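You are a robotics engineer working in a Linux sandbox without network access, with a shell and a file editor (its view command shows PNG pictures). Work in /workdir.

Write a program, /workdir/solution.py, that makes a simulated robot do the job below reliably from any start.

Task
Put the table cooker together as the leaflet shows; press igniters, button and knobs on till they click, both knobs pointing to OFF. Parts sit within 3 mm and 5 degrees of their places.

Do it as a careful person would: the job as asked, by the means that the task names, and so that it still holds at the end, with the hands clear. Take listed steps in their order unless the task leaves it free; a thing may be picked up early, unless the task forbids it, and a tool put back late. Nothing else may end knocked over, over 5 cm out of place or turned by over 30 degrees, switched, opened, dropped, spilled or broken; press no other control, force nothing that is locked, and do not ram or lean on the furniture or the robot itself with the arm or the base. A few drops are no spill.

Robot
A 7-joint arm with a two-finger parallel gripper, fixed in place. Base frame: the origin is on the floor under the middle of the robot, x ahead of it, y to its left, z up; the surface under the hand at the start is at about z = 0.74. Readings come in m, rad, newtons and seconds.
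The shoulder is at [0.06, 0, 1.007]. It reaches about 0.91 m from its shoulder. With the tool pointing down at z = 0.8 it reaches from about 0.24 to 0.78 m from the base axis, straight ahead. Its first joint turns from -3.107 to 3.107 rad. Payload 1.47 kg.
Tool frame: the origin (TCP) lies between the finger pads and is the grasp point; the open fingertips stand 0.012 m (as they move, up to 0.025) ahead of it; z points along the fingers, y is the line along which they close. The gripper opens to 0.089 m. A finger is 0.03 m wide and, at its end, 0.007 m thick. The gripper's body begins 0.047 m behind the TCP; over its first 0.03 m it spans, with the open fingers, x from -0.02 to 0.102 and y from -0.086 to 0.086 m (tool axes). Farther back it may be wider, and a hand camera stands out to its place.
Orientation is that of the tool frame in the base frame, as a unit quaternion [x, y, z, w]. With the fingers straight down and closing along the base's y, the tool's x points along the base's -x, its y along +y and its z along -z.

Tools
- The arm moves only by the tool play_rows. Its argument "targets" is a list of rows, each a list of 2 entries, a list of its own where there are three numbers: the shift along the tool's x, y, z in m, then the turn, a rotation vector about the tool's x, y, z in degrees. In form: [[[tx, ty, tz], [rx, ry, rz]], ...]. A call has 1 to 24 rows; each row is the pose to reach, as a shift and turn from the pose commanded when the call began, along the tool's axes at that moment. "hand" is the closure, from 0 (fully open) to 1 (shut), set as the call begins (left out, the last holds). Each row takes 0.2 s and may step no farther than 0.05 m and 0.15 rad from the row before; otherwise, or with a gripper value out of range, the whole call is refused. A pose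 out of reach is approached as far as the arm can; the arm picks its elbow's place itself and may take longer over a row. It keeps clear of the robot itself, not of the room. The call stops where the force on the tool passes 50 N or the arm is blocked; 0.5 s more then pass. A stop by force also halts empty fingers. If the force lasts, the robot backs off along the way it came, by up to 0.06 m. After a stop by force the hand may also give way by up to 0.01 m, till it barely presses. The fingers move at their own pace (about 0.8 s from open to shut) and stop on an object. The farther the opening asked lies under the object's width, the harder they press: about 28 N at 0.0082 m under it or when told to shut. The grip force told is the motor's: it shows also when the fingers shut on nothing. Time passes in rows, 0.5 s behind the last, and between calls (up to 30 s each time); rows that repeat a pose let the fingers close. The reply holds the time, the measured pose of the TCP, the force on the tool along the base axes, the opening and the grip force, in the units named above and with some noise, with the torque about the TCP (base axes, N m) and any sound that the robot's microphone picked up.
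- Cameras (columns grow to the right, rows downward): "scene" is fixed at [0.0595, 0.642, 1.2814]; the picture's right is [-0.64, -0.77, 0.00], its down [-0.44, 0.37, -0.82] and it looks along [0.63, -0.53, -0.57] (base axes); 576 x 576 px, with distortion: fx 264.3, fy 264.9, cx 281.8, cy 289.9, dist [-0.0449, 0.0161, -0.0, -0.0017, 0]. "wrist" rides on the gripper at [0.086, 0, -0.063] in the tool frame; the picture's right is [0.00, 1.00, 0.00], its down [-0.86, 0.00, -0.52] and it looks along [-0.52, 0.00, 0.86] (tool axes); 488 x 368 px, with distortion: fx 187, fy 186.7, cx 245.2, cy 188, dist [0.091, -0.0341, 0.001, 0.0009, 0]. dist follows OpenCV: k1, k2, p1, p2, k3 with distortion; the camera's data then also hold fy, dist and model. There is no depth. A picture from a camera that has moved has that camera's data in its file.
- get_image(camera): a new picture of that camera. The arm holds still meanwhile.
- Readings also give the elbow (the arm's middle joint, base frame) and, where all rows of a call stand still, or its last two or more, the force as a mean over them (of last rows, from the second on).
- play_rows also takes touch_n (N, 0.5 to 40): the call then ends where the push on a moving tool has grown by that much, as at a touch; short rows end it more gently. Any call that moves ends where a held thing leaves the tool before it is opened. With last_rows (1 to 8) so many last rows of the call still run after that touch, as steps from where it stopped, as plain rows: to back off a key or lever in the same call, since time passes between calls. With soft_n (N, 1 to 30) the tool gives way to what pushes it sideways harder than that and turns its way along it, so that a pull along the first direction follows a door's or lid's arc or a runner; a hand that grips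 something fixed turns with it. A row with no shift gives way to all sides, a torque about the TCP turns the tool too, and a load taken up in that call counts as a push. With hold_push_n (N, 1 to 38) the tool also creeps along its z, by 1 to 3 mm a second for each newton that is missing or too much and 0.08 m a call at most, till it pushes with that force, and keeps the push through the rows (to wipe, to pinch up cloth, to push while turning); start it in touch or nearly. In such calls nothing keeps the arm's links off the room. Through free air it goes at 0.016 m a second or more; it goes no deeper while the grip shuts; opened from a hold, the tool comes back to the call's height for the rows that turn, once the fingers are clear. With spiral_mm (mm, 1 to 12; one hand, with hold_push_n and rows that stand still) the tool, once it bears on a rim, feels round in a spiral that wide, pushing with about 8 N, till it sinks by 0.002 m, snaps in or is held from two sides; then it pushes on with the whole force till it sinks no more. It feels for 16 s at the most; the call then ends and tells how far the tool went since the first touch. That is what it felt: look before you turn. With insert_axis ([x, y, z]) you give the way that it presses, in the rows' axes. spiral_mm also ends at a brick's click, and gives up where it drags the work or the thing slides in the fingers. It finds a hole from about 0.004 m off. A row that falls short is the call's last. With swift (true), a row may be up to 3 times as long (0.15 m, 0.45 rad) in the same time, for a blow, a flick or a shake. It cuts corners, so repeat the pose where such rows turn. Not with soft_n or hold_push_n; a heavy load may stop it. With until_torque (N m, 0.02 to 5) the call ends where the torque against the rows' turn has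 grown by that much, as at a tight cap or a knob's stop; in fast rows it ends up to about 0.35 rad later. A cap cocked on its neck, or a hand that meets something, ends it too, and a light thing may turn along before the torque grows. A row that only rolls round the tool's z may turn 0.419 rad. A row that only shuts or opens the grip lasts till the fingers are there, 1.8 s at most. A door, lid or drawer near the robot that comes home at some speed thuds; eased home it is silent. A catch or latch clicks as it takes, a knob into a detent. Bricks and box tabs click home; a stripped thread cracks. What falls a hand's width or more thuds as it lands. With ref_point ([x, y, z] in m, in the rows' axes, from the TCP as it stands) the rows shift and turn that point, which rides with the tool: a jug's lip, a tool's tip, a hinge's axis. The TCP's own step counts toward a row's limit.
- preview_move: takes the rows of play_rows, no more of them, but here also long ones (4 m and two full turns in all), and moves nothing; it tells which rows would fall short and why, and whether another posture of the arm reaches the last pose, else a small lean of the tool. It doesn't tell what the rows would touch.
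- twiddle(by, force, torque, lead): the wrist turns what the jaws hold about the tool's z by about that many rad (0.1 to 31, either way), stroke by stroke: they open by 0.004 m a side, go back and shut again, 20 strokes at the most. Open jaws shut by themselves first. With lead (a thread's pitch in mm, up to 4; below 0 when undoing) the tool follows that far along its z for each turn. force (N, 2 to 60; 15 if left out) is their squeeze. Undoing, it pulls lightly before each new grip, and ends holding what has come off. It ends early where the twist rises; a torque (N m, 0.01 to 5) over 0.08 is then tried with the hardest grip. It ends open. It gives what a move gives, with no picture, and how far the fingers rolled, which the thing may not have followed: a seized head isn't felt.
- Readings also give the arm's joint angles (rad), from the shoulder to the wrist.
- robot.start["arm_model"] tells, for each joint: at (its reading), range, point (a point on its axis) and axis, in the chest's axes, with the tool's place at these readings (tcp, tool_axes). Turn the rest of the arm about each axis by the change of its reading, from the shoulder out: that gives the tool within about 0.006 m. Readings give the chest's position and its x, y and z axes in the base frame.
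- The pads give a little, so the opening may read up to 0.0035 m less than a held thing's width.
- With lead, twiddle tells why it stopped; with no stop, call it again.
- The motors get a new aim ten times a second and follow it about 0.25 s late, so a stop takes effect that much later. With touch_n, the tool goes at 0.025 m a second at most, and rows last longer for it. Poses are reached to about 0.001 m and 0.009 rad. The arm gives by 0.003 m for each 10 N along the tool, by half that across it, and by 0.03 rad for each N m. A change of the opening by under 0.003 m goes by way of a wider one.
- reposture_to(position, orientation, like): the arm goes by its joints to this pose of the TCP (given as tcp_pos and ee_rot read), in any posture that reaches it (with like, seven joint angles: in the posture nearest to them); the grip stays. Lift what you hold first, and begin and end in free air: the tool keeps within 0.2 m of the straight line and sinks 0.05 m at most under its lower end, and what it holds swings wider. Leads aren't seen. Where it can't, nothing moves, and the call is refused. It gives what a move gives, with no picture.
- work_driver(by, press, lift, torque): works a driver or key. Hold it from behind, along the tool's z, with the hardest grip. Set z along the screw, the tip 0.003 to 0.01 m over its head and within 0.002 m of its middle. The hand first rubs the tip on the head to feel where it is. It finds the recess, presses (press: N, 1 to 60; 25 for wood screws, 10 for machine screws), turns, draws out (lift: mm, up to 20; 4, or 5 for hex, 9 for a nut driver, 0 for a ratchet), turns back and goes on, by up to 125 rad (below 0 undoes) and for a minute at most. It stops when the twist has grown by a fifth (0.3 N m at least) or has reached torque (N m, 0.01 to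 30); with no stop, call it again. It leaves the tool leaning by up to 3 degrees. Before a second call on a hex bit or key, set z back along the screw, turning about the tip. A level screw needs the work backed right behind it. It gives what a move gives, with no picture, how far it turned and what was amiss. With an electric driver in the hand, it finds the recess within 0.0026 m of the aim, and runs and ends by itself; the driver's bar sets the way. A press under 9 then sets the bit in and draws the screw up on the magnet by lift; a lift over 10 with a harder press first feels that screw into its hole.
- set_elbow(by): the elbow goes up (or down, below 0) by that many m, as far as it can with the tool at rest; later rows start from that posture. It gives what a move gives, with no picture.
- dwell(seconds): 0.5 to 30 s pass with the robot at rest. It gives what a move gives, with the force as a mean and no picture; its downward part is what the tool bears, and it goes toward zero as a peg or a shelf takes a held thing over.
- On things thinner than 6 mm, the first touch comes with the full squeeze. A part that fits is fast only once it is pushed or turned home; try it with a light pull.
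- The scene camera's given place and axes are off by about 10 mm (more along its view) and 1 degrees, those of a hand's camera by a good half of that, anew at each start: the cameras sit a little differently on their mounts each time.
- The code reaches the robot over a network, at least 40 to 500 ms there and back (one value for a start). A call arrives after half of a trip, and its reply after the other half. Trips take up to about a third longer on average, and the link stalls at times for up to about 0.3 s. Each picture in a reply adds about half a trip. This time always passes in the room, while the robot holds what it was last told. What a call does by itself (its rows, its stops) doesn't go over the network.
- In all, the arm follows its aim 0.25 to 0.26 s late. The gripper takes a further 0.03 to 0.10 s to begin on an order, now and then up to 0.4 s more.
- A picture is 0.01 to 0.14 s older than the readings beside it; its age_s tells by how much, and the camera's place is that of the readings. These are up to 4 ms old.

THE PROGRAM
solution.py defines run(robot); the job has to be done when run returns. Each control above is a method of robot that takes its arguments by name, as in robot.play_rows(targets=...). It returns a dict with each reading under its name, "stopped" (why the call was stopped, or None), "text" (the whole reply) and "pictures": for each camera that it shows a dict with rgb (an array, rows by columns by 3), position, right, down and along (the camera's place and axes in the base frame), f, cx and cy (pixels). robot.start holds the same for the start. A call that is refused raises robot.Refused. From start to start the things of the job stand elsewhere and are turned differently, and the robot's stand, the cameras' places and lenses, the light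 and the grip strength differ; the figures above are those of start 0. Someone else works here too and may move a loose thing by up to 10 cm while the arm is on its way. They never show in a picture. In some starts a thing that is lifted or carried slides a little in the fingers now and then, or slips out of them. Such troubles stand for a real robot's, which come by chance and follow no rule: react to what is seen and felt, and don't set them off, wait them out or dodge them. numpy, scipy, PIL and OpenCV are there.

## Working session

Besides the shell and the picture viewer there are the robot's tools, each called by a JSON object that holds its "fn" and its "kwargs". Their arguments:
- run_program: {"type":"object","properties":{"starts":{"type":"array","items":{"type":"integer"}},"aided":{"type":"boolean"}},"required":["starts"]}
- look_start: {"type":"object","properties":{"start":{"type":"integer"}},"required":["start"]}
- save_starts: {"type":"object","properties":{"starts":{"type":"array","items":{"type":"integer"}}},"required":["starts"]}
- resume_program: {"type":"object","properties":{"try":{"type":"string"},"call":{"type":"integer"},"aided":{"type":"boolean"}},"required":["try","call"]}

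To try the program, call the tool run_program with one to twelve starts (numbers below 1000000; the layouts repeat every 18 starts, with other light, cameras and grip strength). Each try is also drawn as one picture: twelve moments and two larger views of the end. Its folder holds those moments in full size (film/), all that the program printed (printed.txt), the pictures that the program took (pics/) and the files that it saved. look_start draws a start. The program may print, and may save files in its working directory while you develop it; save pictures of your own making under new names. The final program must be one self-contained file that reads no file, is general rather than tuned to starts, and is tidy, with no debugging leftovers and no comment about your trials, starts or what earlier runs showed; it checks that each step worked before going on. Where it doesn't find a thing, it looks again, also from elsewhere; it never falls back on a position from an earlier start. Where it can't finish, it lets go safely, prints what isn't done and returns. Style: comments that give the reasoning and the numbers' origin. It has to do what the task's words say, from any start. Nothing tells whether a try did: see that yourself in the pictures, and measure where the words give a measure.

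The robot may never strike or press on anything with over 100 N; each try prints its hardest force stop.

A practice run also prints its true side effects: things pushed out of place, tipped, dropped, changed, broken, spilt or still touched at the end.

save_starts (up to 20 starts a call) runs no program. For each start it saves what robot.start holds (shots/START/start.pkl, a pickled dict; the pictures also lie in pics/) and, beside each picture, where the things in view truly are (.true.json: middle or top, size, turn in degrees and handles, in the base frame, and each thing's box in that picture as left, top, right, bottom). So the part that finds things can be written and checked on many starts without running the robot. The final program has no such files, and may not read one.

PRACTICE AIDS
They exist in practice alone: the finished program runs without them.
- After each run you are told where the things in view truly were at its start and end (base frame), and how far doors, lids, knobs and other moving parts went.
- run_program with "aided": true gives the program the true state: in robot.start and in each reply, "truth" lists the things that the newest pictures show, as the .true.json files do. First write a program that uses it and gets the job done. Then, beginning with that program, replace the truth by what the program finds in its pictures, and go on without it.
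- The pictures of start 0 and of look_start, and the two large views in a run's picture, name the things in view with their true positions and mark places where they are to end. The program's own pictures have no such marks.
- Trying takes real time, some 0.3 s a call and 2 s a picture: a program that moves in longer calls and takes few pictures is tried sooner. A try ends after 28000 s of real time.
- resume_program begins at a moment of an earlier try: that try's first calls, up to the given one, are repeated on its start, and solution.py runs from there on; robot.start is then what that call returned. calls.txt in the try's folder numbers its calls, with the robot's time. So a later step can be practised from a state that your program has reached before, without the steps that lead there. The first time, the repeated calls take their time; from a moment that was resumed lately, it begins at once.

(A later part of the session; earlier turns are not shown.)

```bash
cd /workdir/dev; sed -n 1,620p clean.py
```

```text
"""Assembles the two-burner table cooker in the order of its leaflet.

The hand camera is first calibrated on the cooker's top plate.  Every part is
then found by matching the edges of a solid model of it to the pictures, gripped
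in a way that is checked against a model of the table, measured again in the
hand, fitted by touch and looked at in its place.

Lengths are in metres and angles in radians, except in the models, which are
written in millimetres.  The models' sizes were measured in calibrated close-ups.
"""
import itertools
from contextlib import suppress
from functools import cached_property, lru_cache

import cv2
import numpy as np
from scipy import ndimage
from scipy.optimize import least_squares
from scipy.spatial.transform import Rotation

MM = 1e-3
DEG = np.pi / 180
UP = np.array([0.0, 0.0, 1.0])


class Trouble(Exception):
    """A step didn't work; the text says what was seen or felt."""


# ----------------------------------------------------------------- geometry

def norm(v):
    return np.sqrt(np.einsum("...i,...i", v, v))


def unit(v):
    return v / (norm(v)[..., None] + 1e-12)


def wrap(angle, period=2 * np.pi):
    return (angle + period / 2) % period - period / 2


def turn(vector):
    return Rotation.from_rotvec(vector).as_matrix()


def turn_vector(R):
    return Rotation.from_matrix(R).as_rotvec()


def spin(angle):
    c, s = np.cos(angle), np.sin(angle)
    return np.array([[c, -s, 0], [s, c, 0], [0, 0, 1]])


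def level(angle):
    """The level unit vector(s) with this heading."""
    return np.stack([np.cos(angle), np.sin(angle), np.zeros_like(angle, float)], -1)


def heading(v):
    return np.arctan2(v[1], v[0])


def angle_between(a, b):
    return np.arctan2(norm(np.cross(a, b)), a @ b)


def align(a, b):
    """The shortest turn from direction a to direction b; from up to down it goes about x."""
    return turn(unit(np.cross(a, b) + [1e-8, 0, 0]) * angle_between(a, b))


class Pose:
    def __init__(self, p=(0, 0, 0), R=np.eye(3)):
        self.p, self.R = np.array(p, float), R

    def __matmul__(self, other):
        return Pose(self(other.p), self.R @ other.R)

    def __call__(self, points):
        return points @ self.R.T + self.p

    def local(self, points):
        return (points - self.p) @ self.R

    def inverse(self):
        return Pose(-self.p @ self.R, self.R.T)

    def shifted(self, by):
        return Pose(self.p + by, self.R)

    def raised(self, by):
        return self.shifted(by * UP)

    def varied(self, x):
        """Shifted by x[:3] and turned about its own origin by x[3:6], in the parent's axes."""
        return Pose(self.p + x[:3], turn(x[3:6]) @ self.R)

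    @property
    def axis(self):
        return self.R[:, 2]

    @property
    def tilt(self):
        return angle_between(self.axis, UP)

    @property
    def lying(self):
        return 55 * DEG < self.tilt <= 135 * DEG

    @property
    def inverted(self):
        return self.tilt > 135 * DEG


# ------------------------------------------------------------------- solids

SKIN = 0.2 * MM  # rays may graze a solid this deeply, or its own edges would count as hidden


def slab(start, step, low, high):
    """The stretch of t over which start + t * step lies between low and high."""
    step = np.where(np.abs(step) < 1e-9, 1e-9, step)
    a, b = (low - start) / step, (high - start) / step
    return np.minimum(a, b), np.maximum(a, b)


def box_distance(excess):
    """Signed distance to a box, from how far a point lies beyond its faces along each axis."""
    return norm(np.maximum(excess, 0)) + np.minimum(excess.max(-1), 0)


class Tube:
    """An upright tube from radius r0 to r1 (a cylinder if r0 is 0)."""

    def __init__(self, r0, r1, z0, z1, at=(0, 0)):
        self.r0, self.r1, self.z0, self.z1 = (v * MM for v in (r0 or -r1, r1, z0, z1))
        self.at, self.top = np.array(at) * MM, self.z1

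    def distance(self, X):
        r, z = norm(X[..., :2] - self.at), X[..., 2]
        return box_distance(np.stack([np.maximum(self.r0 - r, r - self.r1),
                                      np.maximum(self.z0 - z, z - self.z1)], -1))

    def hides(self, X, eye):
        ray = eye - X
        t0, t1 = slab(X[:, 2], ray[:, 2], self.z0 + SKIN, self.z1 - SKIN)
        t0, t1 = np.maximum(t0, 0), np.minimum(t1, 1)
        start, step = X[:, :2] - self.at, ray[:, :2]
        closest = np.clip(-(start * step).sum(1) / ((step * step).sum(1) + 1e-12), t0, t1)
        r0, r1, least = (norm(start + step * t[:, None]) for t in (t0, t1, closest))
        return (t0 < t1) & (least < self.r1 - SKIN) & (np.maximum(r0, r1) > self.r0 + SKIN)

    def surface(self, gap):
        radii = {r for r in (self.r0, self.r1) if r > 0}
        points = np.vstack([circle(r, z, gap)[0] for r in radii for z in spread(self.z0, self.z1, gap)])
        return points + [*self.at, 0]


class Box:
    def __init__(self, x0, x1, y0, y1, z0, z1, R=np.eye(3)):
        corners = np.array([[x0, y0, z0], [x1, y1, z1]]) * MM
        self.low, self.high, self.R, self.top = corners.min(0), corners.max(0), R, corners[:, 2].max()

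    def distance(self, X):
        X = X @ self.R
        return box_distance(np.maximum(self.low - X, X - self.high))

    def hides(self, X, eye):
        t0, t1 = slab(X @ self.R, (eye - X) @ self.R, self.low + SKIN, self.high - SKIN)
        return np.maximum(t0.max(1), 0) < np.minimum(t1.min(1), 1)

    def surface(self, gap):
        grid = np.stack(np.meshgrid(*(spread(a, b, gap) for a, b in zip(self.low, self.high))), -1).reshape(-1, 3)
        return grid[((grid == self.low) | (grid == self.high)).any(1)] @ self.R.T


def spread(a, b, gap):
    return np.linspace(a, b, int(np.ceil(abs(b - a) / gap)) + 1)


def circle(r, z, gap):
    """Points on a level circle, and their tangents."""
    count = max(12, int(2 * np.pi * r / gap))
    a = np.arange(count) * 2 * np.pi / count
    return r * level(a) + z * UP, level(a + np.pi / 2)


def stroke(a, b, gap):
    """Points on a straight edge, and their tangents."""
    count = max(1, round(norm(b - a) / gap))
    t = (np.arange(count)[:, None] + 0.5) / count
    return a + t * (b - a), np.tile(unit(b - a), (count, 1))


def outline(corners, R=np.eye(3)):
    corners = np.array(corners, float) @ R.T
    return list(zip(corners[:-1], corners[1:]))


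def plate(profile, half, R=np.eye(3)):
    """The edges on both faces of an upright plate with this (x, z) profile."""
    return [edge for y in (-half, half) for edge in outline([(x, y, z) for x, z in profile], R)]


class Shape:
    """A union of solids, with the circles (r, z[, x, y]) and lines that show as edges in a picture."""

    def __init__(self, solids, circles=(), lines=(), gap=2.5):
        self.solids, self.circles, self.gap = solids, circles, gap * MM
        pieces = [(np.zeros((0, 3)), np.zeros((0, 3)))]
        for r, z, *at in circles:
            points, tangents = circle(r * MM, z * MM, self.gap)
            pieces.append((points + np.array([*(at or (0, 0)), 0]) * MM, tangents))
        pieces += [stroke(a * MM, b * MM, self.gap) for a, b in lines]
        self.points, self.tangents = (np.vstack(column) for column in zip(*pieces))

    def distance(self, X):
        return np.min([solid.distance(X) for solid in self.solids], 0)

    def hides(self, X, eye):
        return np.any([solid.hides(X, eye) for solid in self.solids], 0)

    @cached_property
    def surface(self):
        return np.vstack([solid.surface(5 * MM) for solid in self.solids])

    @cached_property
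    def radius(self):
        return norm(self.surface[:, :2]).max()

    @cached_property
    def height(self):
        return self.surface[:, 2].max()

    @cached_property
    def bounds(self):
        return self.surface.min(0), self.surface.max(0)

    def edges(self, eye):
        """The edge points seen from the eye, the flanks of tall cylinders included, and their tangents."""
        pieces = [(self.points, self.tangents)]
        for tube in self.solids:
            if isinstance(tube, Tube) and tube.z1 - tube.z0 > 5 * MM and tube.r1 > 4 * MM and not tube.at.any():
                half = np.arccos(tube.r1 / max(norm(eye[:2]), tube.r1))
                for foot in tube.r1 * level(heading(eye) + np.array([-half, half])):
                    pieces.append(stroke(foot + tube.z0 * UP, foot + tube.z1 * UP, self.gap))
        points, tangents = (np.vstack(column) for column in zip(*pieces))
        # An edge that points at the eye shrinks to nothing in the picture.
        keep = ~self.hides(points, eye) & (norm(np.cross(tangents, unit(eye - points))) > 0.35)
        return points[keep], tangents[keep]


class Body:
    """A shape at a pose."""

    def __init__(self, shape, pose):
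        self.shape, self.pose = shape, pose

    def clearance(self, X, enough=0.03):
        """The least distance to these points, as far as it is under enough."""
        X, (low, high) = self.pose.local(X), self.shape.bounds
        X = X[((X > low - enough) & (X < high + enough)).all(1)]
        return min(self.shape.distance(X).min(), enough) if len(X) else enough

    def heights(self, X):
        """The height of the body's top over each of these points, or 0 beside it; its tilt is left out."""
        X, z = self.pose.local(X * [1, 1, 0] + self.pose.p * UP), np.zeros(len(X))
        near = norm(X[:, :2]) < self.shape.radius + MM
        for solid in self.shape.solids if near.any() else ():
            under = solid.distance(X[near] * [1, 1, 0] + solid.top * UP) < 1e-6
            z[near] = np.maximum(z[near], under * (self.pose.p[2] + solid.top))
        return z

    def hides(self, X, eye):
        X, eye = self.pose.local(X), self.pose.local(eye)
        t0, t1 = slab(X, eye - X, *self.shape.bounds)
        hidden = np.maximum(t0.max(1), 0) < np.minimum(t1.min(1), 1)
        if hidden.any():
            hidden[hidden] = self.shape.hides(X[hidden], eye)
        return hidden


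# ------------------------------------------------------------------- models
# The cooker's frame lies in the middle of its top plate: x to the back, y to the left, z up.

TABLE_Z = 0.74          # given; the calibration measures it anew
COOKER_HEIGHT = 0.060
BOARD_HEIGHT = 0.008
WELL_X, WELL_Y = 22, 85
PIN_X = WELL_X - 28.5   # the igniter's pin stands in front of the jet
STEM_X = -82            # the stems of the knobs and of the button
FLOOR = -14             # of the wells
FOOT_CIRCLE = 63.5      # the four holes that take a pan support's feet
QUARTERS = np.arange(4) * np.pi / 2
SIDES = (1, -1)


def cooker_shape():
    solids = [Box(-110, 110, -170, 170, -60, FLOOR), Box(110, 124, -136, -124, -45, -30),
              Box(-110, WELL_X - 48, -170, 170, FLOOR, 0), Box(WELL_X + 48, 110, -170, 170, FLOOR, 0),
              Box(-110, 110, -37, 37, FLOOR, 0), Tube(0, 3, 0, 8, (STEM_X, 0))]
    circles = []
    for side in SIDES:
        well = (WELL_X, side * WELL_Y)
        solids += [Box(-110, 110, side * (WELL_Y + 48), side * 170, FLOOR, 0), Tube(47.3, 70, FLOOR, 0, well),
                   Tube(0, 1.5, FLOOR, FLOOR + 9, (PIN_X, side * WELL_Y)),
                   Tube(0, 3, 0, 8, (STEM_X, side * WELL_Y)), Tube(0, 9 + 1.5 * side, FLOOR, 2, well)]
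        circles.append((47.3, 0, *well))
        circles += [(4, 0, *(well + FOOT_CIRCLE * level(a)[:2])) for a in QUARTERS]
    rim = outline([(110, 170, 0), (-110, 170, 0), (-110, -170, 0), (110, -170, 0), (110, 170, 0)])
    return Shape(solids, circles, rim, gap=5)


COOKER = cooker_shape()

# The leaflet is a sheet of 420 x 300 mm that leans back by 30 degrees on a prop.  Its frame lies
# in the middle of its lower edge, with x to the back.
LEAFLET_LEAN = turn([0, 30 * DEG, 0])


def leaflet_shape(half):
    """The sheet, its flat foot and the space of its prop."""
    solids = [Box(0, 4, -half, half, 0, 300, LEAFLET_LEAN), Box(0, 195, -210, 210, 0, 4),
              Box(0, 45, -165, 165, 0, 255, turn([0, 40 * DEG, 0])), Box(40, 195, -165, 165, 0, 60)]
    rim = outline([(0, 210, 0), (0, 210, 300), (0, -210, 300), (0, -210, 0), (0, 210, 0)], LEAFLET_LEAN)
    return Shape(solids, lines=rim, gap=8)


LEAFLET = leaflet_shape(210)
# The middles of its eleven red drawings, in mm along the sheet (to the left, upward).
DRAWINGS = [(s, h) for s in (148, 50, -50, -150) for h in (218, 130)] + [(148, 45), (25, 48), (-125, 46)]


def fingertip(width):
    """How far the fingertips stand ahead of the TCP: their 55 mm links swing from 12 mm to 25 mm."""
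    return 0.012 + np.sqrt(0.055 ** 2 - (width / 2 - 0.009) ** 2) - 0.042


BOARD = Shape([Box(-175, 175, -130, 130, 0, 8)],
              lines=outline([(175, 130, 8), (-175, 130, 8), (-175, -130, 8), (175, -130, 8), (175, 130, 8)]), gap=8)


def gripper_shape(width):
    """The hand in the tool frame, as boxes around what the scene camera shows of it."""
    tip, half = fingertip(width) / MM, width / 2 / MM
    solids = [Box(-30, 30, -53, 53, -72, -100), Box(-38, 38, -50, 50, -100, -175),
              Box(70, 104, -20, 20, -47, -95), Box(30, 80, -7, 7, -80, -130)]
    for s in SIDES:
        solids += [Box(-15, 15, s * half, s * (half + 7), tip, tip - 19),
                   Box(-15.5, 15.5, s * half, s * (half + 13), tip - 19, tip - 44),
                   Box(-20, 20, s * max(half - 12, 0), s * (half + 24), tip - 44, tip - 58),
                   Box(-20, 20, 0, s * (half + 42), tip - 58, tip - 100)]
    return Shape(solids)


def drip_ring():
    solids = [Tube(35.4, 37.6, 0, 12.7), Tube(37.6, 46, 0, 2), Tube(45.9, 46.5, 0, 10.5), Tube(45.9, 57.8, 10.5, 12.5)]
    return Shape(solids, [(35.4, 0), (35.4, 12.7), (37.6, 12.7), (45.9, 12.5), (57.8, 12.2)], gap=5)


def pan_support():
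    solids, lines = [Tube(60.5, 66.2, 8.5, 13)], []
    for a in QUARTERS:
        solids += [Box(34, 67, -2.8, 2.8, 31.6, 41, spin(a)), Box(61, 67, -2.8, 2.8, 13, 31.6, spin(a)),
                   Tube(0, 2.5, 0, 8.5, FOOT_CIRCLE * level(a)[:2])]
        lines += plate([(61, 13), (61, 31.6), (34, 31.6), (34, 41), (67, 41), (67, 13)], 2.8, spin(a))
    return Shape(solids, [(60.5, 8.5), (60.5, 13), (66.2, 8.5), (66.2, 13)], lines, gap=5)


def gas_knob():
    bar = plate([(-14.7, 8.2), (-14.7, 20.6), (14.7, 20.6), (14.7, 8.2)], 5.6)
    bar += [outline([(x, -5.6, 20.6), (x, 5.6, 20.6)])[0] for x in (-14.7, 14.7)]
    return Shape([Tube(0, 15.7, 0, 8.2), Box(-14.7, 14.7, -5.6, 5.6, 8.2, 20.6)], [(15.7, 0), (15.7, 8.2)], bar)


# Colours against the bare table's in the same light, as logarithms of green, red : green and green : blue,
# each with its spreads.
WHITE = (0.33, 0, 0), (0.2, 0.1, 0.12)
METAL = (0.05, 0.02, 0.03), (0.45, 0.1, 0.14)
BRASS = (0.03, 0.2, 0.87), (0.7, 0.2, 0.42)
BLACK = (-1.0, 0, 0.03), (0.4, 0.12, 0.2)
BLUE = (-0.2, -0.36, -0.45), (0.4, 0.2, 0.2)
BOARD_COLOURS = ((-0.15, -0.25, 0.22), (0.6, 0.1, 0.1)), ((0.3, 0.05, 0.48), (0.6, 0.12, 0.14))
GROUNDS = np.array([(0, 0, 0)] + [colour[0] for colour in BOARD_COLOURS])
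LIGHT = -0.8, 0.15  # from deep in the hand's shadow to the brightest part of the table

ALL_ROUND = np.arange(24) * 15 * DEG


class Pinch:
    """A way to take a part: the pads close along one of the headings on a spot of this width.  The spot lies
    at height z, and by aside (along the closing line, across it) off the part's axis.  The fingers' lowest
    corner goes one of the depths below the spot; the first is the best."""

    def __init__(self, width, z, depths, headings=ALL_ROUND, aside=(0, 0), cost=0.0):
        self.width, self.depths, self.headings, self.cost = width * MM, np.array(depths) * MM, headings, cost
        self.spot = np.array([*aside, z]) * MM


class Kind:
    """A sort of part.  It stands on its frame's origin with z up, on a foot of this radius.  Its colour
    shows on the circle face (r, z).  Unless it is round, it looks the same after a turn by period."""

    def __init__(self, name, count, shape, colour, face, foot, pinches, period=0):
        self.name, self.count, self.shape, self.colour, self.pinches = name, count, shape, colour, pinches
        self.face, self.foot, self.period = circle(*np.array(face) * MM, 0.02)[0], foot * MM, period
        self.round_shape = Shape([s for s in shape.solids if isinstance(s, Tube)], shape.circles, gap=shape.gap / MM)
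        self.barrel = max(self.round_shape.solids, key=lambda tube: tube.r1)  # its widest stretch
        self.small = bool(shape.radius < 0.04)                   # it may come to rest at any tilt
        self.disc = self.small and bool(shape.height < shape.radius)

    def coloured(self, pose):
        """Points that show its colour at this pose."""
        if pose.lying:
            top = 0.75 * self.barrel.r1 * unit(pose.R[2] * [1, 1, 0])
            return pose(top + np.outer(np.linspace(self.barrel.z0, self.barrel.z1, 8)[1:-1], UP))
        return pose(self.face * [1, 1, 0] if pose.inverted else self.face)


def burner_body(size, r, neck, bore):
    shape = Shape([Tube(0, r, 0, 21.5), Tube(5.6, neck, 21.5, 27)],
                  [(bore, 0), (r, 0.3), (r, 21.5), (neck, 21.5), (neck - 0.7, 27), (5.6, 27)])
    return Kind(f"{size} burner body", 1, shape, METAL, ((r + neck) / 2, 21.5), r, [Pinch(2 * r, 19.5, (6, 9, 4))])


def flame_crown(size, r, bore):
    shape = Shape([Tube(bore, r, 0, 11.9)], [(r, 0.1), (r, 11.7), (bore, 11.9), (bore, 0)])
    return Kind(f"{size} flame crown", 1, shape, BRASS, (bore + 3.5, 11.9), r - 1, [Pinch(2 * r, 9, (6, 7.3, 4.5))])


def flame_cap(size, r, spigot):
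    shape = Shape([Tube(0, spigot, 0, 7), Tube(0, r, 7, 10.4)], [(r - 0.1, 7), (r + 0.1, 10.4)])
    return Kind(f"{size} flame cap", 1, shape, BLACK, (0.75 * r, 10.4), spigot, [Pinch(2 * r, 8.8, (4, 5.5, 7))])


IGNITER = Kind("igniter", 2, Shape([Tube(0, 5.1, 0, 17.8), Tube(0, 0.8, 17.8, 21)], [(5.1, 0.2), (5.1, 17.8)], gap=1.5),
               WHITE, (2.8, 17.8), 5.1, [Pinch(10.2, 15.5, (7, 9, 5))])
# The ring is wider than the jaws: one finger goes into its hole, the other outside of its flange.
RING = Kind("drip ring", 2, drip_ring(), METAL, (52, 12.5), 46, [Pinch(25.5, 11.5, (5, 7, 9.8), aside=(45, 0))])
BODIES = burner_body("large", 20.9, 13.8, 11.6), burner_body("small", 17, 9.8, 8.6)
CROWNS = flame_crown("large", 28, 14.5), flame_crown("small", 22, 10.5)
CAPS = flame_cap("large", 28.8, 13.5), flame_cap("small", 22.8, 9.5)
SUPPORT = Kind("pan support", 2, pan_support(), BLACK, (63.3, 13), 63.5,
               [Pinch(5.6, 37, (9, 12, 6), QUARTERS, aside=(0, 50))], np.pi / 2)
# A knob's white mark points along its x.  It is taken across its bar, or else by the bar's ends.
KNOB = Kind("gas knob", 2, gas_knob(), BLACK, (11, 10), 15.7,
            [Pinch(11.2, 18, (6, 7.5, 4.5), QUARTERS[1::2]), Pinch(29.4, 18, (7.5, 6), QUARTERS[::2], cost=0.35)],
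            np.pi)
BUTTON = Kind("spark button", 1, Shape([Tube(0, 9.7, 0, 14)], [(3.2, 0), (9.7, 0.6), (9.7, 14)], gap=2),
              BLUE, (5, 14), 9.7, [Pinch(19.8, 11.5, (7.5, 9, 5))])
KINDS = (SUPPORT, RING, *CROWNS, *CAPS, *BODIES, KNOB, BUTTON, IGNITER)


class Seat:
    """A part's place in the cooker's frame.  If it misses its hole, it comes to rest higher by entry."""

    def __init__(self, kind, x, side, z, entry, clicks=False):
        self.kind, self.entry, self.clicks = kind, entry * MM, clicks
        self.part, self.attempts, self.tried = None, 0, []  # what sits here; the tool's poses in the attempts
        self.pose = Pose(np.array([x, side * WELL_Y, z]) * MM)
        self.name = {1: "left ", 0: "", -1: "right "}[side if kind.count > 1 else 0] + kind.name
        # OFF is printed behind each knob, along the cooker's x.
        self.yaws = {KNOB: [0.0], SUPPORT: QUARTERS}.get(kind, ALL_ROUND)


def leaflet_steps():
    """The leaflet's steps 2 to 9 in their order; the large burner is the left one."""
    def pair(kinds, x, z, entry, clicks=False):
        return [Seat(kind, x, side, z, entry, clicks) for kind, side in zip(kinds, SIDES)]

    return (pair([IGNITER] * 2, PIN_X, FLOOR, 9, clicks=True) + pair([RING] * 2, WELL_X, -11, 11)
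            + pair(BODIES, WELL_X, FLOOR, 15) + pair(CROWNS, WELL_X, 8, 5.5) + pair(CAPS, WELL_X, 14, 6)
            + pair([SUPPORT] * 2, WELL_X, -7.5, 7.5) + pair([KNOB] * 2, STEM_X, 0, 8, clicks=True)
            + [Seat(BUTTON, STEM_X, 0, 0, 8, clicks=True)])


# ------------------------------------------------------------------ cameras

def reported_camera(picture):
    u, _, v = np.linalg.svd(np.column_stack([picture["right"], picture["down"], picture["along"]]))
    return Pose(picture["position"], u @ v)


def reported_tool(reply):
    return Pose(reply["tcp_pos"], Rotation.from_quat(reply["ee_rot"]).as_matrix())


SLACK = 0.75  # pixels by which an edge may miss its model in a sharp picture


class Mount:
    """How the hand camera sits on the tool: as reported, and with the error that the calibration finds."""

    def __init__(self, start):
        self.reported = reported_tool(start).inverse() @ reported_camera(start["pictures"]["wrist"])
        self.bias = np.zeros(3)   # of the camera's reported place against the TCP's, in base axes
        self.error = np.zeros(6)  # shift and turn of the true camera, in tool axes
        self.slack = SLACK

    @property
    def camera(self):
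        return self.reported.varied(self.error)

    def tool(self, picture):
        return reported_camera(picture).shifted(-self.bias) @ self.reported.inverse()

    def match_readings(self, views):
        """Makes the tool's pose from a picture agree with the TCP readings, which steer the arm."""
        cameras = [reported_camera(view.picture) for view in views]
        R = Rotation.from_matrix([view.reading.R.T @ c.R for view, c in zip(views, cameras)]).mean().as_matrix()
        rows = [np.hstack([c.R @ R.T, np.eye(3)]) for c in cameras] + [0.3 * np.eye(6)[3:]]
        gaps = [c.p - view.reading.p for view, c in zip(views, cameras)] + [np.zeros(3)]
        x = np.linalg.lstsq(np.vstack(rows), np.concatenate(gaps), rcond=None)[0]
        self.reported, self.bias = Pose(x[:3], R), x[3:]


def sample(image, pixels, how=cv2.INTER_LINEAR):
    """The image at these pixel positions (any shape that ends in 2); zero outside of it."""
    flat = pixels.reshape(-1, 2)
    block = np.zeros((-(-len(flat) // 512) * 512 + 512, 2), np.float32)
    block[:len(flat)] = flat
    values = cv2.remap(image, block.reshape(-1, 512, 2), None, how)
    return values.reshape(len(block), *image.shape[2:])[:len(flat)].reshape(pixels.shape[:-1] + image.shape[2:])


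class View:
    """One picture with its camera.  Without a mount it is the scene camera's."""

    def __init__(self, picture, mount=None, reply=None):
        self.picture, self.mount, self.rgb = picture, mount, picture["rgb"]
        if mount:
            self.reading = reported_tool(reply)
            self.hand = gripper_shape(reply["width"])
            del self.hand.solids[2]  # the camera's own housing
        self.update()

    def update(self):
        """Takes over the mount's newest calibration."""
        self.__dict__.pop("free", None)
        if self.mount:
            self.tool = self.mount.tool(self.picture)
            self.camera = self.tool @ self.mount.camera
        else:
            self.camera = reported_camera(self.picture)

    def lens(self, X):
        """Pixels of points in the camera's frame."""
        c = self.picture
        k1, k2, p1, p2, k3 = c.get("dist", np.zeros(5))
        depth = np.maximum(X[..., 2], 1e-4)
        x, y = np.clip(X[..., 0] / depth, -9, 9), np.clip(X[..., 1] / depth, -9, 9)
        r2 = np.minimum(x * x + y * y, 3.0)  # the polynomial folds back beyond the picture's corners
        gain = 1 + r2 * (k1 + r2 * (k2 + r2 * k3))
        return np.stack([c["cx"] + c["f"] * (x * gain + 2 * p1 * x * y + p2 * (r2 + 2 * x * x)),
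                         c["cy"] + c.get("fy", c["f"]) * (y * gain + p1 * (r2 + 2 * y * y) + 2 * p2 * x * y)], -1)

    def project(self, X):
        return self.lens(self.camera.local(X))

    def within(self, pixels, border=3):
        return ((pixels >= border) & (pixels < np.array(self.rgb.shape[1::-1]) - border)).all(-1)

    def sees(self, X, screens=()):
        """1 for each point that is in the picture and hidden neither by the hand nor by a screen."""
        seen = sample(self.free, self.project(X), cv2.INTER_NEAREST) * (self.camera.local(X)[..., 2] > 0.02)
        for screen in screens if seen.any() else ():
            seen *= ~screen.hides(X.reshape(-1, 3), self.camera.p).reshape(seen.shape)
        return seen

    @cached_property
    def free(self):
        """1 where the picture isn't covered by the hand."""
        mask = np.ones(self.rgb.shape[:2], np.uint8)
        for solid in self.hand.solids if self.mount else ():
            X = self.mount.camera.local(solid.surface(10 * MM))
            X = X[X[:, 2] > 0.3 * norm(X)]
            if len(X):
                cv2.fillConvexPoly(mask, cv2.convexHull(self.lens(X).round().astype(np.int32)), 0)
        return cv2.erode(mask, np.ones((5, 5), np.uint8), borderValue=0).astype(np.float32)

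    @property
    def colour(self):
        return self.rgb.astype(np.float32)

    @cached_property
    def shades(self):
        """Logarithms of green, red : green and green : blue.  A shadow or a colour cast only shifts them."""
        r, g, b = np.moveaxis(np.log(cv2.GaussianBlur(self.colour, (0, 0), 0.6) + 6), 2, 0)
        return np.stack([g, r - g, g - b], -1)

    @cached_property
    def tone(self):
        """Square roots of the colours, scaled to 255: an edge in a shadow then counts nearly as much."""
        return cv2.GaussianBlur(16 * np.sqrt(self.colour + 4), (0, 0), 0.6)

    @property
    def gradients(self):
        return [cv2.Scharr(self.tone, cv2.CV_32F, *axis, scale=1 / 32) for axis in ((1, 0), (0, 1))]

    @cached_property
    def grain(self):
        """The gradient that counts as no edge: most of a picture is smooth, so its median is noise."""
        gx, gy = self.gradients
        return max(1.2, 2 * float(np.median(np.sqrt((gx * gx + gy * gy).sum(2)))))

    @cached_property
    def field(self):
        """Edge directions as vectors at twice their angle, so that the sign of the contrast drops out;
        they reach length 1 on any clear edge, and are widened to forgive a pixel of misfit."""
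        gx, gy = self.gradients
        tensor = np.stack([(gx * gx - gy * gy).sum(2), (2 * gx * gy).sum(2), (gx * gx + gy * gy).sum(2)], -1)
        tensor = cv2.GaussianBlur(tensor, (0, 0), 0.7)
        return tensor[..., :2] / (tensor[..., 2:] + (2.5 * self.grain) ** 2)

    @cached_property
    def redness(self):
        """0 to 1.  The enamel has twice as much red as green and about as much blue as green;
```

```bash
cd /workdir/dev; wc -l src/*; cat mk.py; cat rec.py e6.py | head -120
```

```text
   283 src/a_geom.py
   194 src/b_models.py
   268 src/c_camera.py
   258 src/d_arm.py
   239 src/e_table.py
   126 src/f_cooker.py
   235 src/g_parts.py
   290 src/h_grips.py
   558 src/i_job.py
  2451 total
import glob,sys,re
s=''.join(open(f).read() for f in sorted(glob.glob('/workdir/dev/src/*.py')))
open('/workdir/dev/sol.py','w').write(s+'\n\ndef log(*words):\n    print("  ", *words)\n')
clean=''.join(l for l in s.splitlines(True) if not re.match(r'\s*log\(',l))
open('/workdir/dev/clean.py','w').write(clean)
if len(sys.argv)>1:
    open('/workdir/solution.py','w').write(clean if sys.argv[1]=='-' else s+'\n\n'+''.join(open('/workdir/dev/'+f).read() for f in sys.argv[1:]))
import pickle, time as _time
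_look, _scene = Arm.look, Arm.look_scene
REC = []
def _keep(view, arm):
    r = {k: arm.reply[k] for k in ("tcp_pos", "ee_rot", "width", "time_s") if k in arm.reply}
    REC.append(dict(picture=view.picture, reply=r, wrist=view.mount is not None, tag=TAG[0], rgb=view.rgb))
    return view
TAG = [""]
Arm.look = lambda self: _keep(_look(self), self)
Arm.look_scene = lambda self: _keep(_scene(self), self)
class Spy:
    def __init__(self, robot):
        self.r, self.start, self.Refused, self.truth, self.calls, self.states = robot, robot.start, robot.Refused, [], 0, []
    def __getattr__(self, name):
        def call(**kw):
            out = getattr(self.r, name)(**kw); self.calls += 1
            self.states.append((self.calls, name, len(kw.get('targets', ())), dict(kw), {k: out.get(k) for k in ('time_s', 'tcp_pos', 'ee_rot', 'joint angles', 'elbow', 'ft_force', 'width', 'stopped', 'heard')}))
            if out.get("truth"): self.truth.append((len(REC), out["truth"]))
            return out
        return call
_play = Arm.play
def _play2(self, poses, **options):
    try:
        return _play(self, poses, **options)
    finally:
        r = self.reply
        if r.get("heard") and "snap" not in str(r["heard"]): log("heard", r["heard"])
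        if r.get("would fall short") or "short by" in r["text"]: log("short:", r["text"][max(r["text"].find("short by") - 90, 0):][:130].replace("\n", " "))
        if r["stopped"] and not options.get("touch_n") and not options.get("spiral_mm"): log("stop:", r["stopped"])
Arm.play = _play2
import traceback
LOG = []
def log(*words):
    s = " ".join(str(w) for w in words); LOG.append(f"[{SPY[0].calls} p{len(REC)} t{JOB[0].arm.reply['time_s']:.0f}] " + s)
    if not str(words[0])[0].islower() or " " in str(words[0]): TAG[0] = str(words[0])[:28]
SPY, JOB = [None], [None]
_print = print
def print(*a):
    LOG.append("!! " + " ".join(str(w) for w in a)); _print(*a)
_init = Job.__init__
def _init2(self, robot):
    _init(self, robot); JOB[0] = self
Job.__init__ = _init2
_run = run
def run(robot):
    robot = SPY[0] = Spy(robot); t0 = _time.time()
    try:
        _run(robot)
    except BaseException:
        LOG.append(traceback.format_exc()); _print(traceback.format_exc()[-700:])
    finally:
        pickle.dump(dict(start=robot.start, rec=REC, truth=robot.truth, states=robot.states), open("rec.pkl", "wb"))
        open("log.txt", "w").write("\n".join(LOG) + "\n")
        _print("calls", robot.calls, "time", JOB[0].arm.reply["time_s"], round(_time.time() - t0), "cpu", round(_time.process_time()))
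```

```bash
cd /workdir/dev; cat src/i_job.py | head -330
```

```text
# -------------------------------------------------------------------- the job

# Turn, forward lean and sideways lean (degrees) of the hand for the calibration's views.
CALIBRATION_VIEWS = (150, 0, 0), (90, 25, 0), (30, 0, 20), (-30, 30, 0), (-90, 0, -20), (-150, 0, 0)
# What the survey looks at (mm, cooker's frame); each view covers about 0.2 m all round.
SURVEY_SPOTS = ((230, 350), (40, 330), (-130, 380), (-160, 190), (-160, 0),
                (-160, -190), (-130, -380), (40, -330), (230, -350))
ATTEMPTS = 12  # for each seat; a part that has landed on its head takes up to five


class Job:
    def __init__(self, robot):
        self.robot, self.arm, self.table = robot, Arm(robot), Table()
        self.mover = Mover(self.arm, self.table)
        self.planner = Planner(self.mover)
        self.seats, self.hold_width = leaflet_steps(), None
        self.misses = []  # the sightings on which the fingers closed in vain

    # ---- looking

    def overview(self, bearing):
        """New pictures of both cameras, with the hand well over the leaflet's height, in this direction."""
        arm, z = self.arm, self.table.z + 0.42
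        high = Pose(0.42 * level(bearing) + z * UP, hand_down(bearing, -0.5 * level(bearing + np.pi / 2)))
        with suppress(NoWay):
            arm.follow(arm.rows_to(self.mover.lifted(arm.pose, z)))
            arm.follow(arm.rows_to(high))
        return [arm.look_scene(), arm.look()]

    def calibration_views(self, target):
        arm, views = self.arm, []
        side = -np.sign(arm.angles[6]) or 1  # the hand begins on the side that it is already turned to
        for swing, pitch, sway in np.array(CALIBRATION_VIEWS) * DEG:
            yaw = arm.bearing(target) + side * swing
            R = hand_down(yaw, sway * level(yaw) - pitch * level(yaw + np.pi / 2))
            with suppress(NoWay):
                self.mover.travel(Pose(target - R @ (np.array([-0.08, 0, 0.225]) + arm.mount.camera.p), R))
                views.append(arm.look())
        return views

    def find_cooker(self):
        """Finds the cooker and the leaflet, and calibrates the hand camera.  Returns the views of the cooker."""
        table, mount, start = self.table, self.arm.mount, self.robot.start
        for bearing in (None, 0, 50 * DEG, -50 * DEG):
            far = ([View(start["pictures"]["scene"]), View(start["pictures"]["wrist"], mount, start)]
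                   if bearing is None else self.overview(bearing))
            rough, score = spot_cooker(far, table.z + COOKER_HEIGHT)
            if score > 0.3:
                table.cooker, table.frame = Body(COOKER, rough), rough
                views = self.calibration_views(rough.p)
                if len(views) > 2 and (pose := calibrate(mount, views, spot_cooker(views, rough.p[2])[0])):
                    break
            print("The cooker is not to be made out; looking again.")
        else:
            raise Hopeless("the cooker is not to be found")
        table.frame = table.cooker.pose = pose
        table.z = pose.p[2] - COOKER_HEIGHT
        far[1].update()
        leaflet = spot_leaflet(far + views, pose) or spot_leaflet(self.overview(self.arm.bearing(pose.p)) + views, pose)
        if leaflet:
            table.leaflet = Body(LEAFLET, leaflet)
            fit_leaflet(views, table)
        return views

    def survey(self, more_views=(), offset=(0, 0), missing=None):
        """Looks over the whole table and notes the boards and every loose part.  A missing kind is also
        sought as if it had fallen; that finds much that isn't there, so each find gets a close look."""
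        table, cooker = self.table, self.table.cooker.pose
        spots = [cooker(np.array([x + offset[0], y + offset[1] * np.sign(y), -50]) * MM) for x, y in SURVEY_SPOTS]
        if norm(spots[-1] - self.arm.pose.p) < norm(spots[0] - self.arm.pose.p):
            spots.reverse()
        views = [view for view in (self.mover.look_at(spot, 0.25) for spot in spots) if view]
        if not views:
            raise NoWay("the arm can't get over the table")
        if table.grey is None:
            table.grey = table_grey(views, table)
        if table.leaflet:
            fit_leaflet([*views, *more_views], table)
        table.boards = list(find_boards(views, table))
        table.parts = [part for part in table.parts if part.seat]
        area = cooker(grid(0.31, 0.56, 2.5 * MM) + [0.06, 0, -0.045])
        table.parts += sightings(self.wanted(), [*views, *more_views], table, area, table.screens())
        if missing and not any(part.score > SURE for part in self.loose(missing)):
            fallen = sightings([missing], views, table, area, table.screens(), 8, fallen=True)
            known = [part for part in table.parts if part.kind is missing]
            for part in [part for part in fallen if self.credible(part) and not any(map(part.overlaps, known))][:3]:
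                if self.inspect(part) in self.loose(missing):
                    break

    def credible(self, part):
        """What the fingers have twice failed to find is something else that looks like it."""
        return sum(miss.kind is part.kind and norm(miss.middle - part.middle) < 0.012 for miss in self.misses) < 2

    def loose(self, kind):
        return [part for part in self.table.parts if part.kind is kind and not part.seat and self.credible(part)]

    def wanted(self):
        return [kind for kind in KINDS if any(seat.kind is kind and not seat.part for seat in self.seats)]

    def search_around(self, point, span):
        """Takes a new look at the loose parts around a point, where something is not as it was."""
        table = self.table
        point = np.array([*point[:2], table.z + 0.015])
        views = self.mover.close_ups(point, 0.24)
        if views:
            table.parts = [part for part in table.parts
                           if part.seat or np.abs(part.pose.p - point)[:2].max() > span - 0.01]
            area = point + grid(span, span, 2.5 * MM)
            table.parts += sightings(self.wanted(), views, table, area, table.screens(), 1)

    def search_fallen(self, kind, point, span):
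        """Looks around a point for a part that may lie in any way.  Notes it and returns it, or None."""
        table = self.table
        point = np.array([*point[:2], table.heights(point[None], [table.cooker])[0] + 0.01])
        views = self.mover.close_ups(point, 0.13 + span + kind.shape.radius / 2)
        area = point + grid(span, span, 1.5 * MM if span < 0.03 else 2.5 * MM)
        found = sightings([kind], views, table, area, table.screens(), 8, fallen=True) if views else []
        found = [part for part in found if not any(other.kind is kind and norm(other.middle - part.middle) < 8 * MM
                                                   for other in table.parts)]
        log("fallen", [(np.round(p.middle, 3).tolist(), round(p.pose.tilt / DEG), round(heading(p.pose.axis) / DEG), round(p.score, 2)) for p in found[:3]])
        if found and (found[0].score > 0.33 or span > 0.03):
            found[0].inspected = span < 0.03
            table.parts.append(found[0])
            return found[0]
        return None

    def inspect(self, part):
        """Looks at a doubtful part closely; returns what is really there, or None."""
        self.table.parts = [other for other in self.table.parts if other is not part]
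        return self.search_fallen(part.kind, part.middle, 0.026 if part.kind.disc else 0.018)

    def locate(self, seat):
        """A loose part for this seat.  If none is known, the table is surveyed again, from other places."""
        def merit(part):
            on_cooker = part.middle[2] > self.table.z + 0.04  # there it is in the way
            return on_cooker + min(part.score, 0.5) - 0.1 * norm(part.pose.p - self.seat_pose(seat).p)

        for offset in ((0, 0), (50, 40), (-30, -60), None):
            if not offset:
                self.misses.clear()
            while loose := self.loose(seat.kind):
                part = max(loose, key=merit)
                if part.inspected or part.score > SURE and part.kind is not IGNITER and part.pose.tilt < 25 * DEG:
                    return part
                self.inspect(part)
            if offset:
                print(f"No loose {seat.kind.name} is known; looking over the table again.")
                self.survey(offset=offset, missing=seat.kind)
        raise Hopeless(f"no loose {seat.kind.name} is to be found")

    def still_there(self, part, view):
        """False if the view shows the part's place well, and no such part on it."""
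        shifts = grid(3 * MM, 3 * MM, MM).reshape(-1, 3)
        match, seen = edge_scores(part.shape, part.pose, view, shifts, self.table.screens(part))
        near = norm(part.pose.p - view.camera.p) < (0.2 if part.kind is IGNITER else 0.27)
        return not (near and seen.mean() > 0.6 and (match / (seen + 0.05)).max() < 0.14)

    def seat_pose(self, seat):
        return self.table.cooker.pose @ seat.pose

    def fit_cooker(self, view):
        """The cooker's pose near the known one, the share of its edges that fit, and the share in sight."""
        table = self.table
        pose, shares = fit_pose(COOKER, table.cooker.pose, [view], np.array(FLAT) / 8, (3, 2, 1.5), table.parts)
        return pose, *shares[0]

    def follow_cooker(self, view):
        """Notes where the cooker now stands; it is loose, and may have been pushed.  Returns how it has moved."""
        table, before = self.table, self.table.cooker.pose
        pose, share, _ = self.fit_cooker(view)
        log("cooker", np.round(before.local(pose.p) / MM, 1), round(share, 2))
        if share < 0.4:
            self.arm.shift(0.12 * UP)
            views, shifts, turns = [self.arm.look()], grid(0.024, 0.024, 1.5 * MM), turns_about(UP, 6, 1.5)
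            rough = spot_cooker([*views, self.arm.look_scene()], before.p[2])[0]
            fits = [fit_pose(COOKER, best_match(COOKER, start, views, shifts, turns)[0], views, FLAT, (3, 2, 1.5))
                    for start in (before, rough)]
            pose, shares = max(fits, key=lambda fit: fit[1][0, 0])
            if shares[0, 0] < 0.4:
                raise Trouble("the cooker is not to be made out")
        if norm(pose.p - before.p) < 1.3 * MM and angle_between(pose.R[:, 0], before.R[:, 0]) < 0.6 * DEG:
            return Pose()
        table.cooker.pose, moved = pose, pose @ before.inverse()
        for part in table.parts:
            if part.seat:
                part.pose = moved @ part.pose
        return moved

    # ---- handling

    def hover(self, part, grip):
        """Goes over the part with the fingers ready and measures its pose from there.  Returns whether
        the grip still suits: a knob, for one, may turn out to point the other way."""
        tool, table = part.pose @ grip.tool, self.table
        self.mover.travel(tool.shifted(HOVER * rising(tool)), hand=closure(grip.ready))
        view, screens = self.arm.look(), table.screens(part)
        _, share, in_sight = self.fit_cooker(view)
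        if share < 0.2 and in_sight > 0.1:
            self.follow_cooker(self.mover.look_at(table.cooker.pose.p, 0.25) or view)
            raise Trouble("the cooker was no longer where it had been seen")
        gone = [other for other in table.parts if not other.seat and not self.still_there(other, view)]
        table.parts = [other for other in table.parts if other not in gone]
        for other in gone:
            if other.score > SURE or other is part:
                self.search_around(other.pose.p, 0.125)
                raise Trouble(f"the {other.kind.name} was no longer where it had been seen")
        if seen_edges(part.shape, part.pose, view, screens)[2] < 0.4:
            return True
        start = best_match(part.shape, part.pose, [view], grid(4 * MM, 4 * MM, 0.8 * MM), screens=screens)[0]
        seen = fit_part(part.kind, part.pose, [view] + part.views[:2], table, screens)
        if norm(start.p - part.pose.p) > 2.5 * MM:
            seen = max(seen, fit_part(part.kind, start, [view], table, screens), key=lambda fit: fit.score)
        log("hover", np.round((seen.pose.p - part.pose.p) / MM, 1), round(seen.pose.tilt / DEG), round(part.score, 2), round(seen.score, 2), len(seen.views))
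        if seen.score < PLAUSIBLE:
            if not self.inspect(part):
                self.search_around(part.pose.p, 0.125)
            raise Trouble("from close by it didn't look as before")
        before, part.pose, part.views = part.pose, seen.pose, seen.views
        return norm(seen.pose.p - before.p) < 3 * MM and norm(turn_vector(seen.pose.R @ before.R.T)) < 8 * DEG

    def pick(self, part, grip):
        arm, tool = self.arm, part.pose @ grip.tool
        way = rising(tool)
        arm.follow(arm.rows_to(tool.shifted(0.03 * way), 0.015))
        arm.settle(tool.p + 0.03 * way, MM)
        touched = arm.shift(tool.p - arm.pose.p, 4 * MM, touch_n=6)
        if not touched:
            arm.settle(tool.p, 0.7 * MM)
        if norm(tool.p - arm.pose.p) > 2.5 * MM:
            log("short by", np.round((tool.p - arm.pose.p) / MM, 1), touched)
            arm.shift(HOVER * way)
            if touched:
                self.search_around(part.pose.p, 0.125)
            raise Trouble("the fingers met something on their way down" if touched else "the arm fell short of it")
        if touched or arm.push > 2.5:  # fingers that bear on something would jam as they shut
            arm.shift((MM + GIVE * max(arm.push, 0)) * way)
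        arm.set_hand(0)
        log("grip", round(arm.width / MM, 1), round(grip.width / MM, 1), np.round(tool.local(arm.pose.p) / MM, 1), arm.reply["ft_force"])
        if abs(arm.width + MM - grip.width) > 3.5 * MM:
            found, part.inspected, part.score = arm.width, False, 0.4
            self.misses.append(Part(part.kind, part.pose))
            arm.set_hand(max(grip.ready, found + 0.006))
            arm.shift(HOVER * way)
            self.search_around(part.pose.p, 0.125)
            raise Trouble(f"the fingers closed to {found / MM:.0f} mm instead of {grip.width / MM:.0f} mm")
        # The pads centre the part between them; along them it stays where it stood.
        off = arm.pose.local(part.pose(grip.spot)) - grip.part(grip.spot)
        self.mover.held, self.mover.grip = part, grip.slid(np.array([off[0], 0, off[2], 0, 0, 0]))
        self.hold_width = arm.width
        arm.shift(0.015 * way, 5 * MM)
        arm.shift((HOVER - 0.015) * UP, 0.02)

    def measure_grip(self, view):
        """Measures how the part sits in the fingers: it can slide along the pads and turn about their
        line.  Returns whether it has done so."""
        part, grip, tool = self.mover.held, self.mover.grip, view.tool
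        if abs(self.arm.width - self.hold_width) > 4 * MM:
            raise Lost("the fingers have closed on less than they held")
        slides = grid(8 * MM, 6 * MM, MM).reshape(-1, 3)[:, [0, 2, 1]] + 2 * MM * UP
        sight, starts = grip.seen_along(self.arm.mount), []

        def doubt(slide):  # one view tells depth poorly, and the pads hide a sliver of a thin part's flanks
            return (slide @ sight / 0.015) ** 2

        for pivot in spread(-20 * DEG, 20 * DEG, 4 * DEG):
            match, seen = edge_scores(part.shape, tool @ grip.slid(np.array([0, 0, 0, 0, pivot, 0])).part, view,
                                      slides @ tool.R.T, count=160)
            scores = match / np.maximum(seen, 0.4) - doubt(slides) - 8 * norm(slides) - 0.2 * abs(pivot)
            starts.append((scores.max(), np.array([*slides[scores.argmax()], 0, pivot, 0])))
        fits = []
        # A pose far from the expected one has to fit clearly better to be believed.
        for start, handicap in ((np.zeros(6), 0), (max(starts, key=lambda start: start[0])[1], 0.17)):
            x, shares = fit_edges(part.shape, [view], lambda x, view: (tool @ grip.slid(start + x).part, view.camera),
                                  [0.002, 0.0005, 0.001, 0.02, 0.05, 0.02], (3, 2, 1.5, 1))
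            fits.append((shares[0, 0] - handicap - doubt((start + x)[:3]), start + x))
        merit, x = max(fits, key=lambda fit: fit[0])
        moved = norm(grip.slid(x).part(part.shape.surface) - grip.part(part.shape.surface)).mean()
        log("in hand", np.round([f[0] for f in fits], 2), np.round(x[:3] / MM, 1), np.round(x[3:] / DEG, 1), round(moved / MM, 1))
        if merit < 0.2:
            raise Trouble("it is not to be made out in the fingers")
        # A small part in the fingers' shadow is measured to 1.5 mm; where it stood, it was to 0.3 mm.
        if moved > 1.8 * MM or part.shape.radius > 0.04:
            self.mover.grip = grip.slid(x)
        part.pose = tool @ self.mover.grip.part
        if part.kind is KNOB and mark_contrast(part.pose, [view]) < -0.4:
            raise Trouble("its mark is at the other end")
        return moved > 2.5 * MM

    def carry(self, plan, lift):
        """Takes the held part over its goal, till it has come there without sliding; returns the view."""
        mover = self.mover
        for _ in range(4):
            mover.travel((plan.goal @ mover.grip.tool).raised(lift))
            view = self.arm.look()
            if not self.measure_grip(view):
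                return view
            tool = plan.goal @ mover.grip.tool
            room = mover.room(tool.raised(plan.drop + 2 * MM), self.arm.width, [mover.held])
            if room < 0 or not mover.reaches(tool, 0):
                break
        raise Trouble("it has slid in the fingers")

    def lower(self, tool, height):
        """Lowers the tool till it touches, at most to this height over the pose; returns its height over it."""
        self.arm.shift((tool.p[2] + height - self.arm.pose.p[2]) * UP, 1.5 * MM, touch_n=3)
        return self.arm.pose.p[2] - tool.p[2]

    def insert(self, seat, plan):
        """One try at setting the held part into its seat; returns whether it is in."""
        arm = self.arm
        plan.goal = self.follow_cooker(self.carry(plan, seat.entry + 0.022)) @ plan.goal
        tool, depth = plan.goal @ self.mover.grip.tool, plan.drop or -2 * MM
        if norm((tool.p - arm.pose.p)[:2]) > 0.01:
            return False
        over = tool.raised(seat.entry + 5 * MM)
        arm.follow(arm.rows_to(over, 0.01))
        arm.settle(over.p)
        log("over", np.round((arm.pose.p - over.p) / MM, 1), np.round(turn_vector(arm.pose.R @ tool.R.T) / DEG, 1))
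        arm.clicked = False
        height = first_touch = self.lower(tool, depth)
        log("touch", round(height / MM, 1), "drop", round(plan.drop / MM, 1), arm.clicked)
        # A part that stops this high rests on the rim of its hole, or of its pin.
        rim = max(seat.entry - (4 if seat.clicks else 2.5) * MM, plan.drop + 1.8 * MM)
        if not arm.clicked and rim < height < seat.entry + 4 * MM:
            arm.play([arm.pose] * 4, hold_push_n=12, spiral_mm=4, insert_axis=(-UP @ arm.pose.R).tolist())
            height = arm.pose.p[2] - tool.p[2]
            log("spiral", np.round((arm.pose.p - tool.p) / MM, 1), arm.clicked, arm.reply["stopped"][:60] if arm.reply["stopped"] else None)
            if height < rim and not seat.clicks:
```

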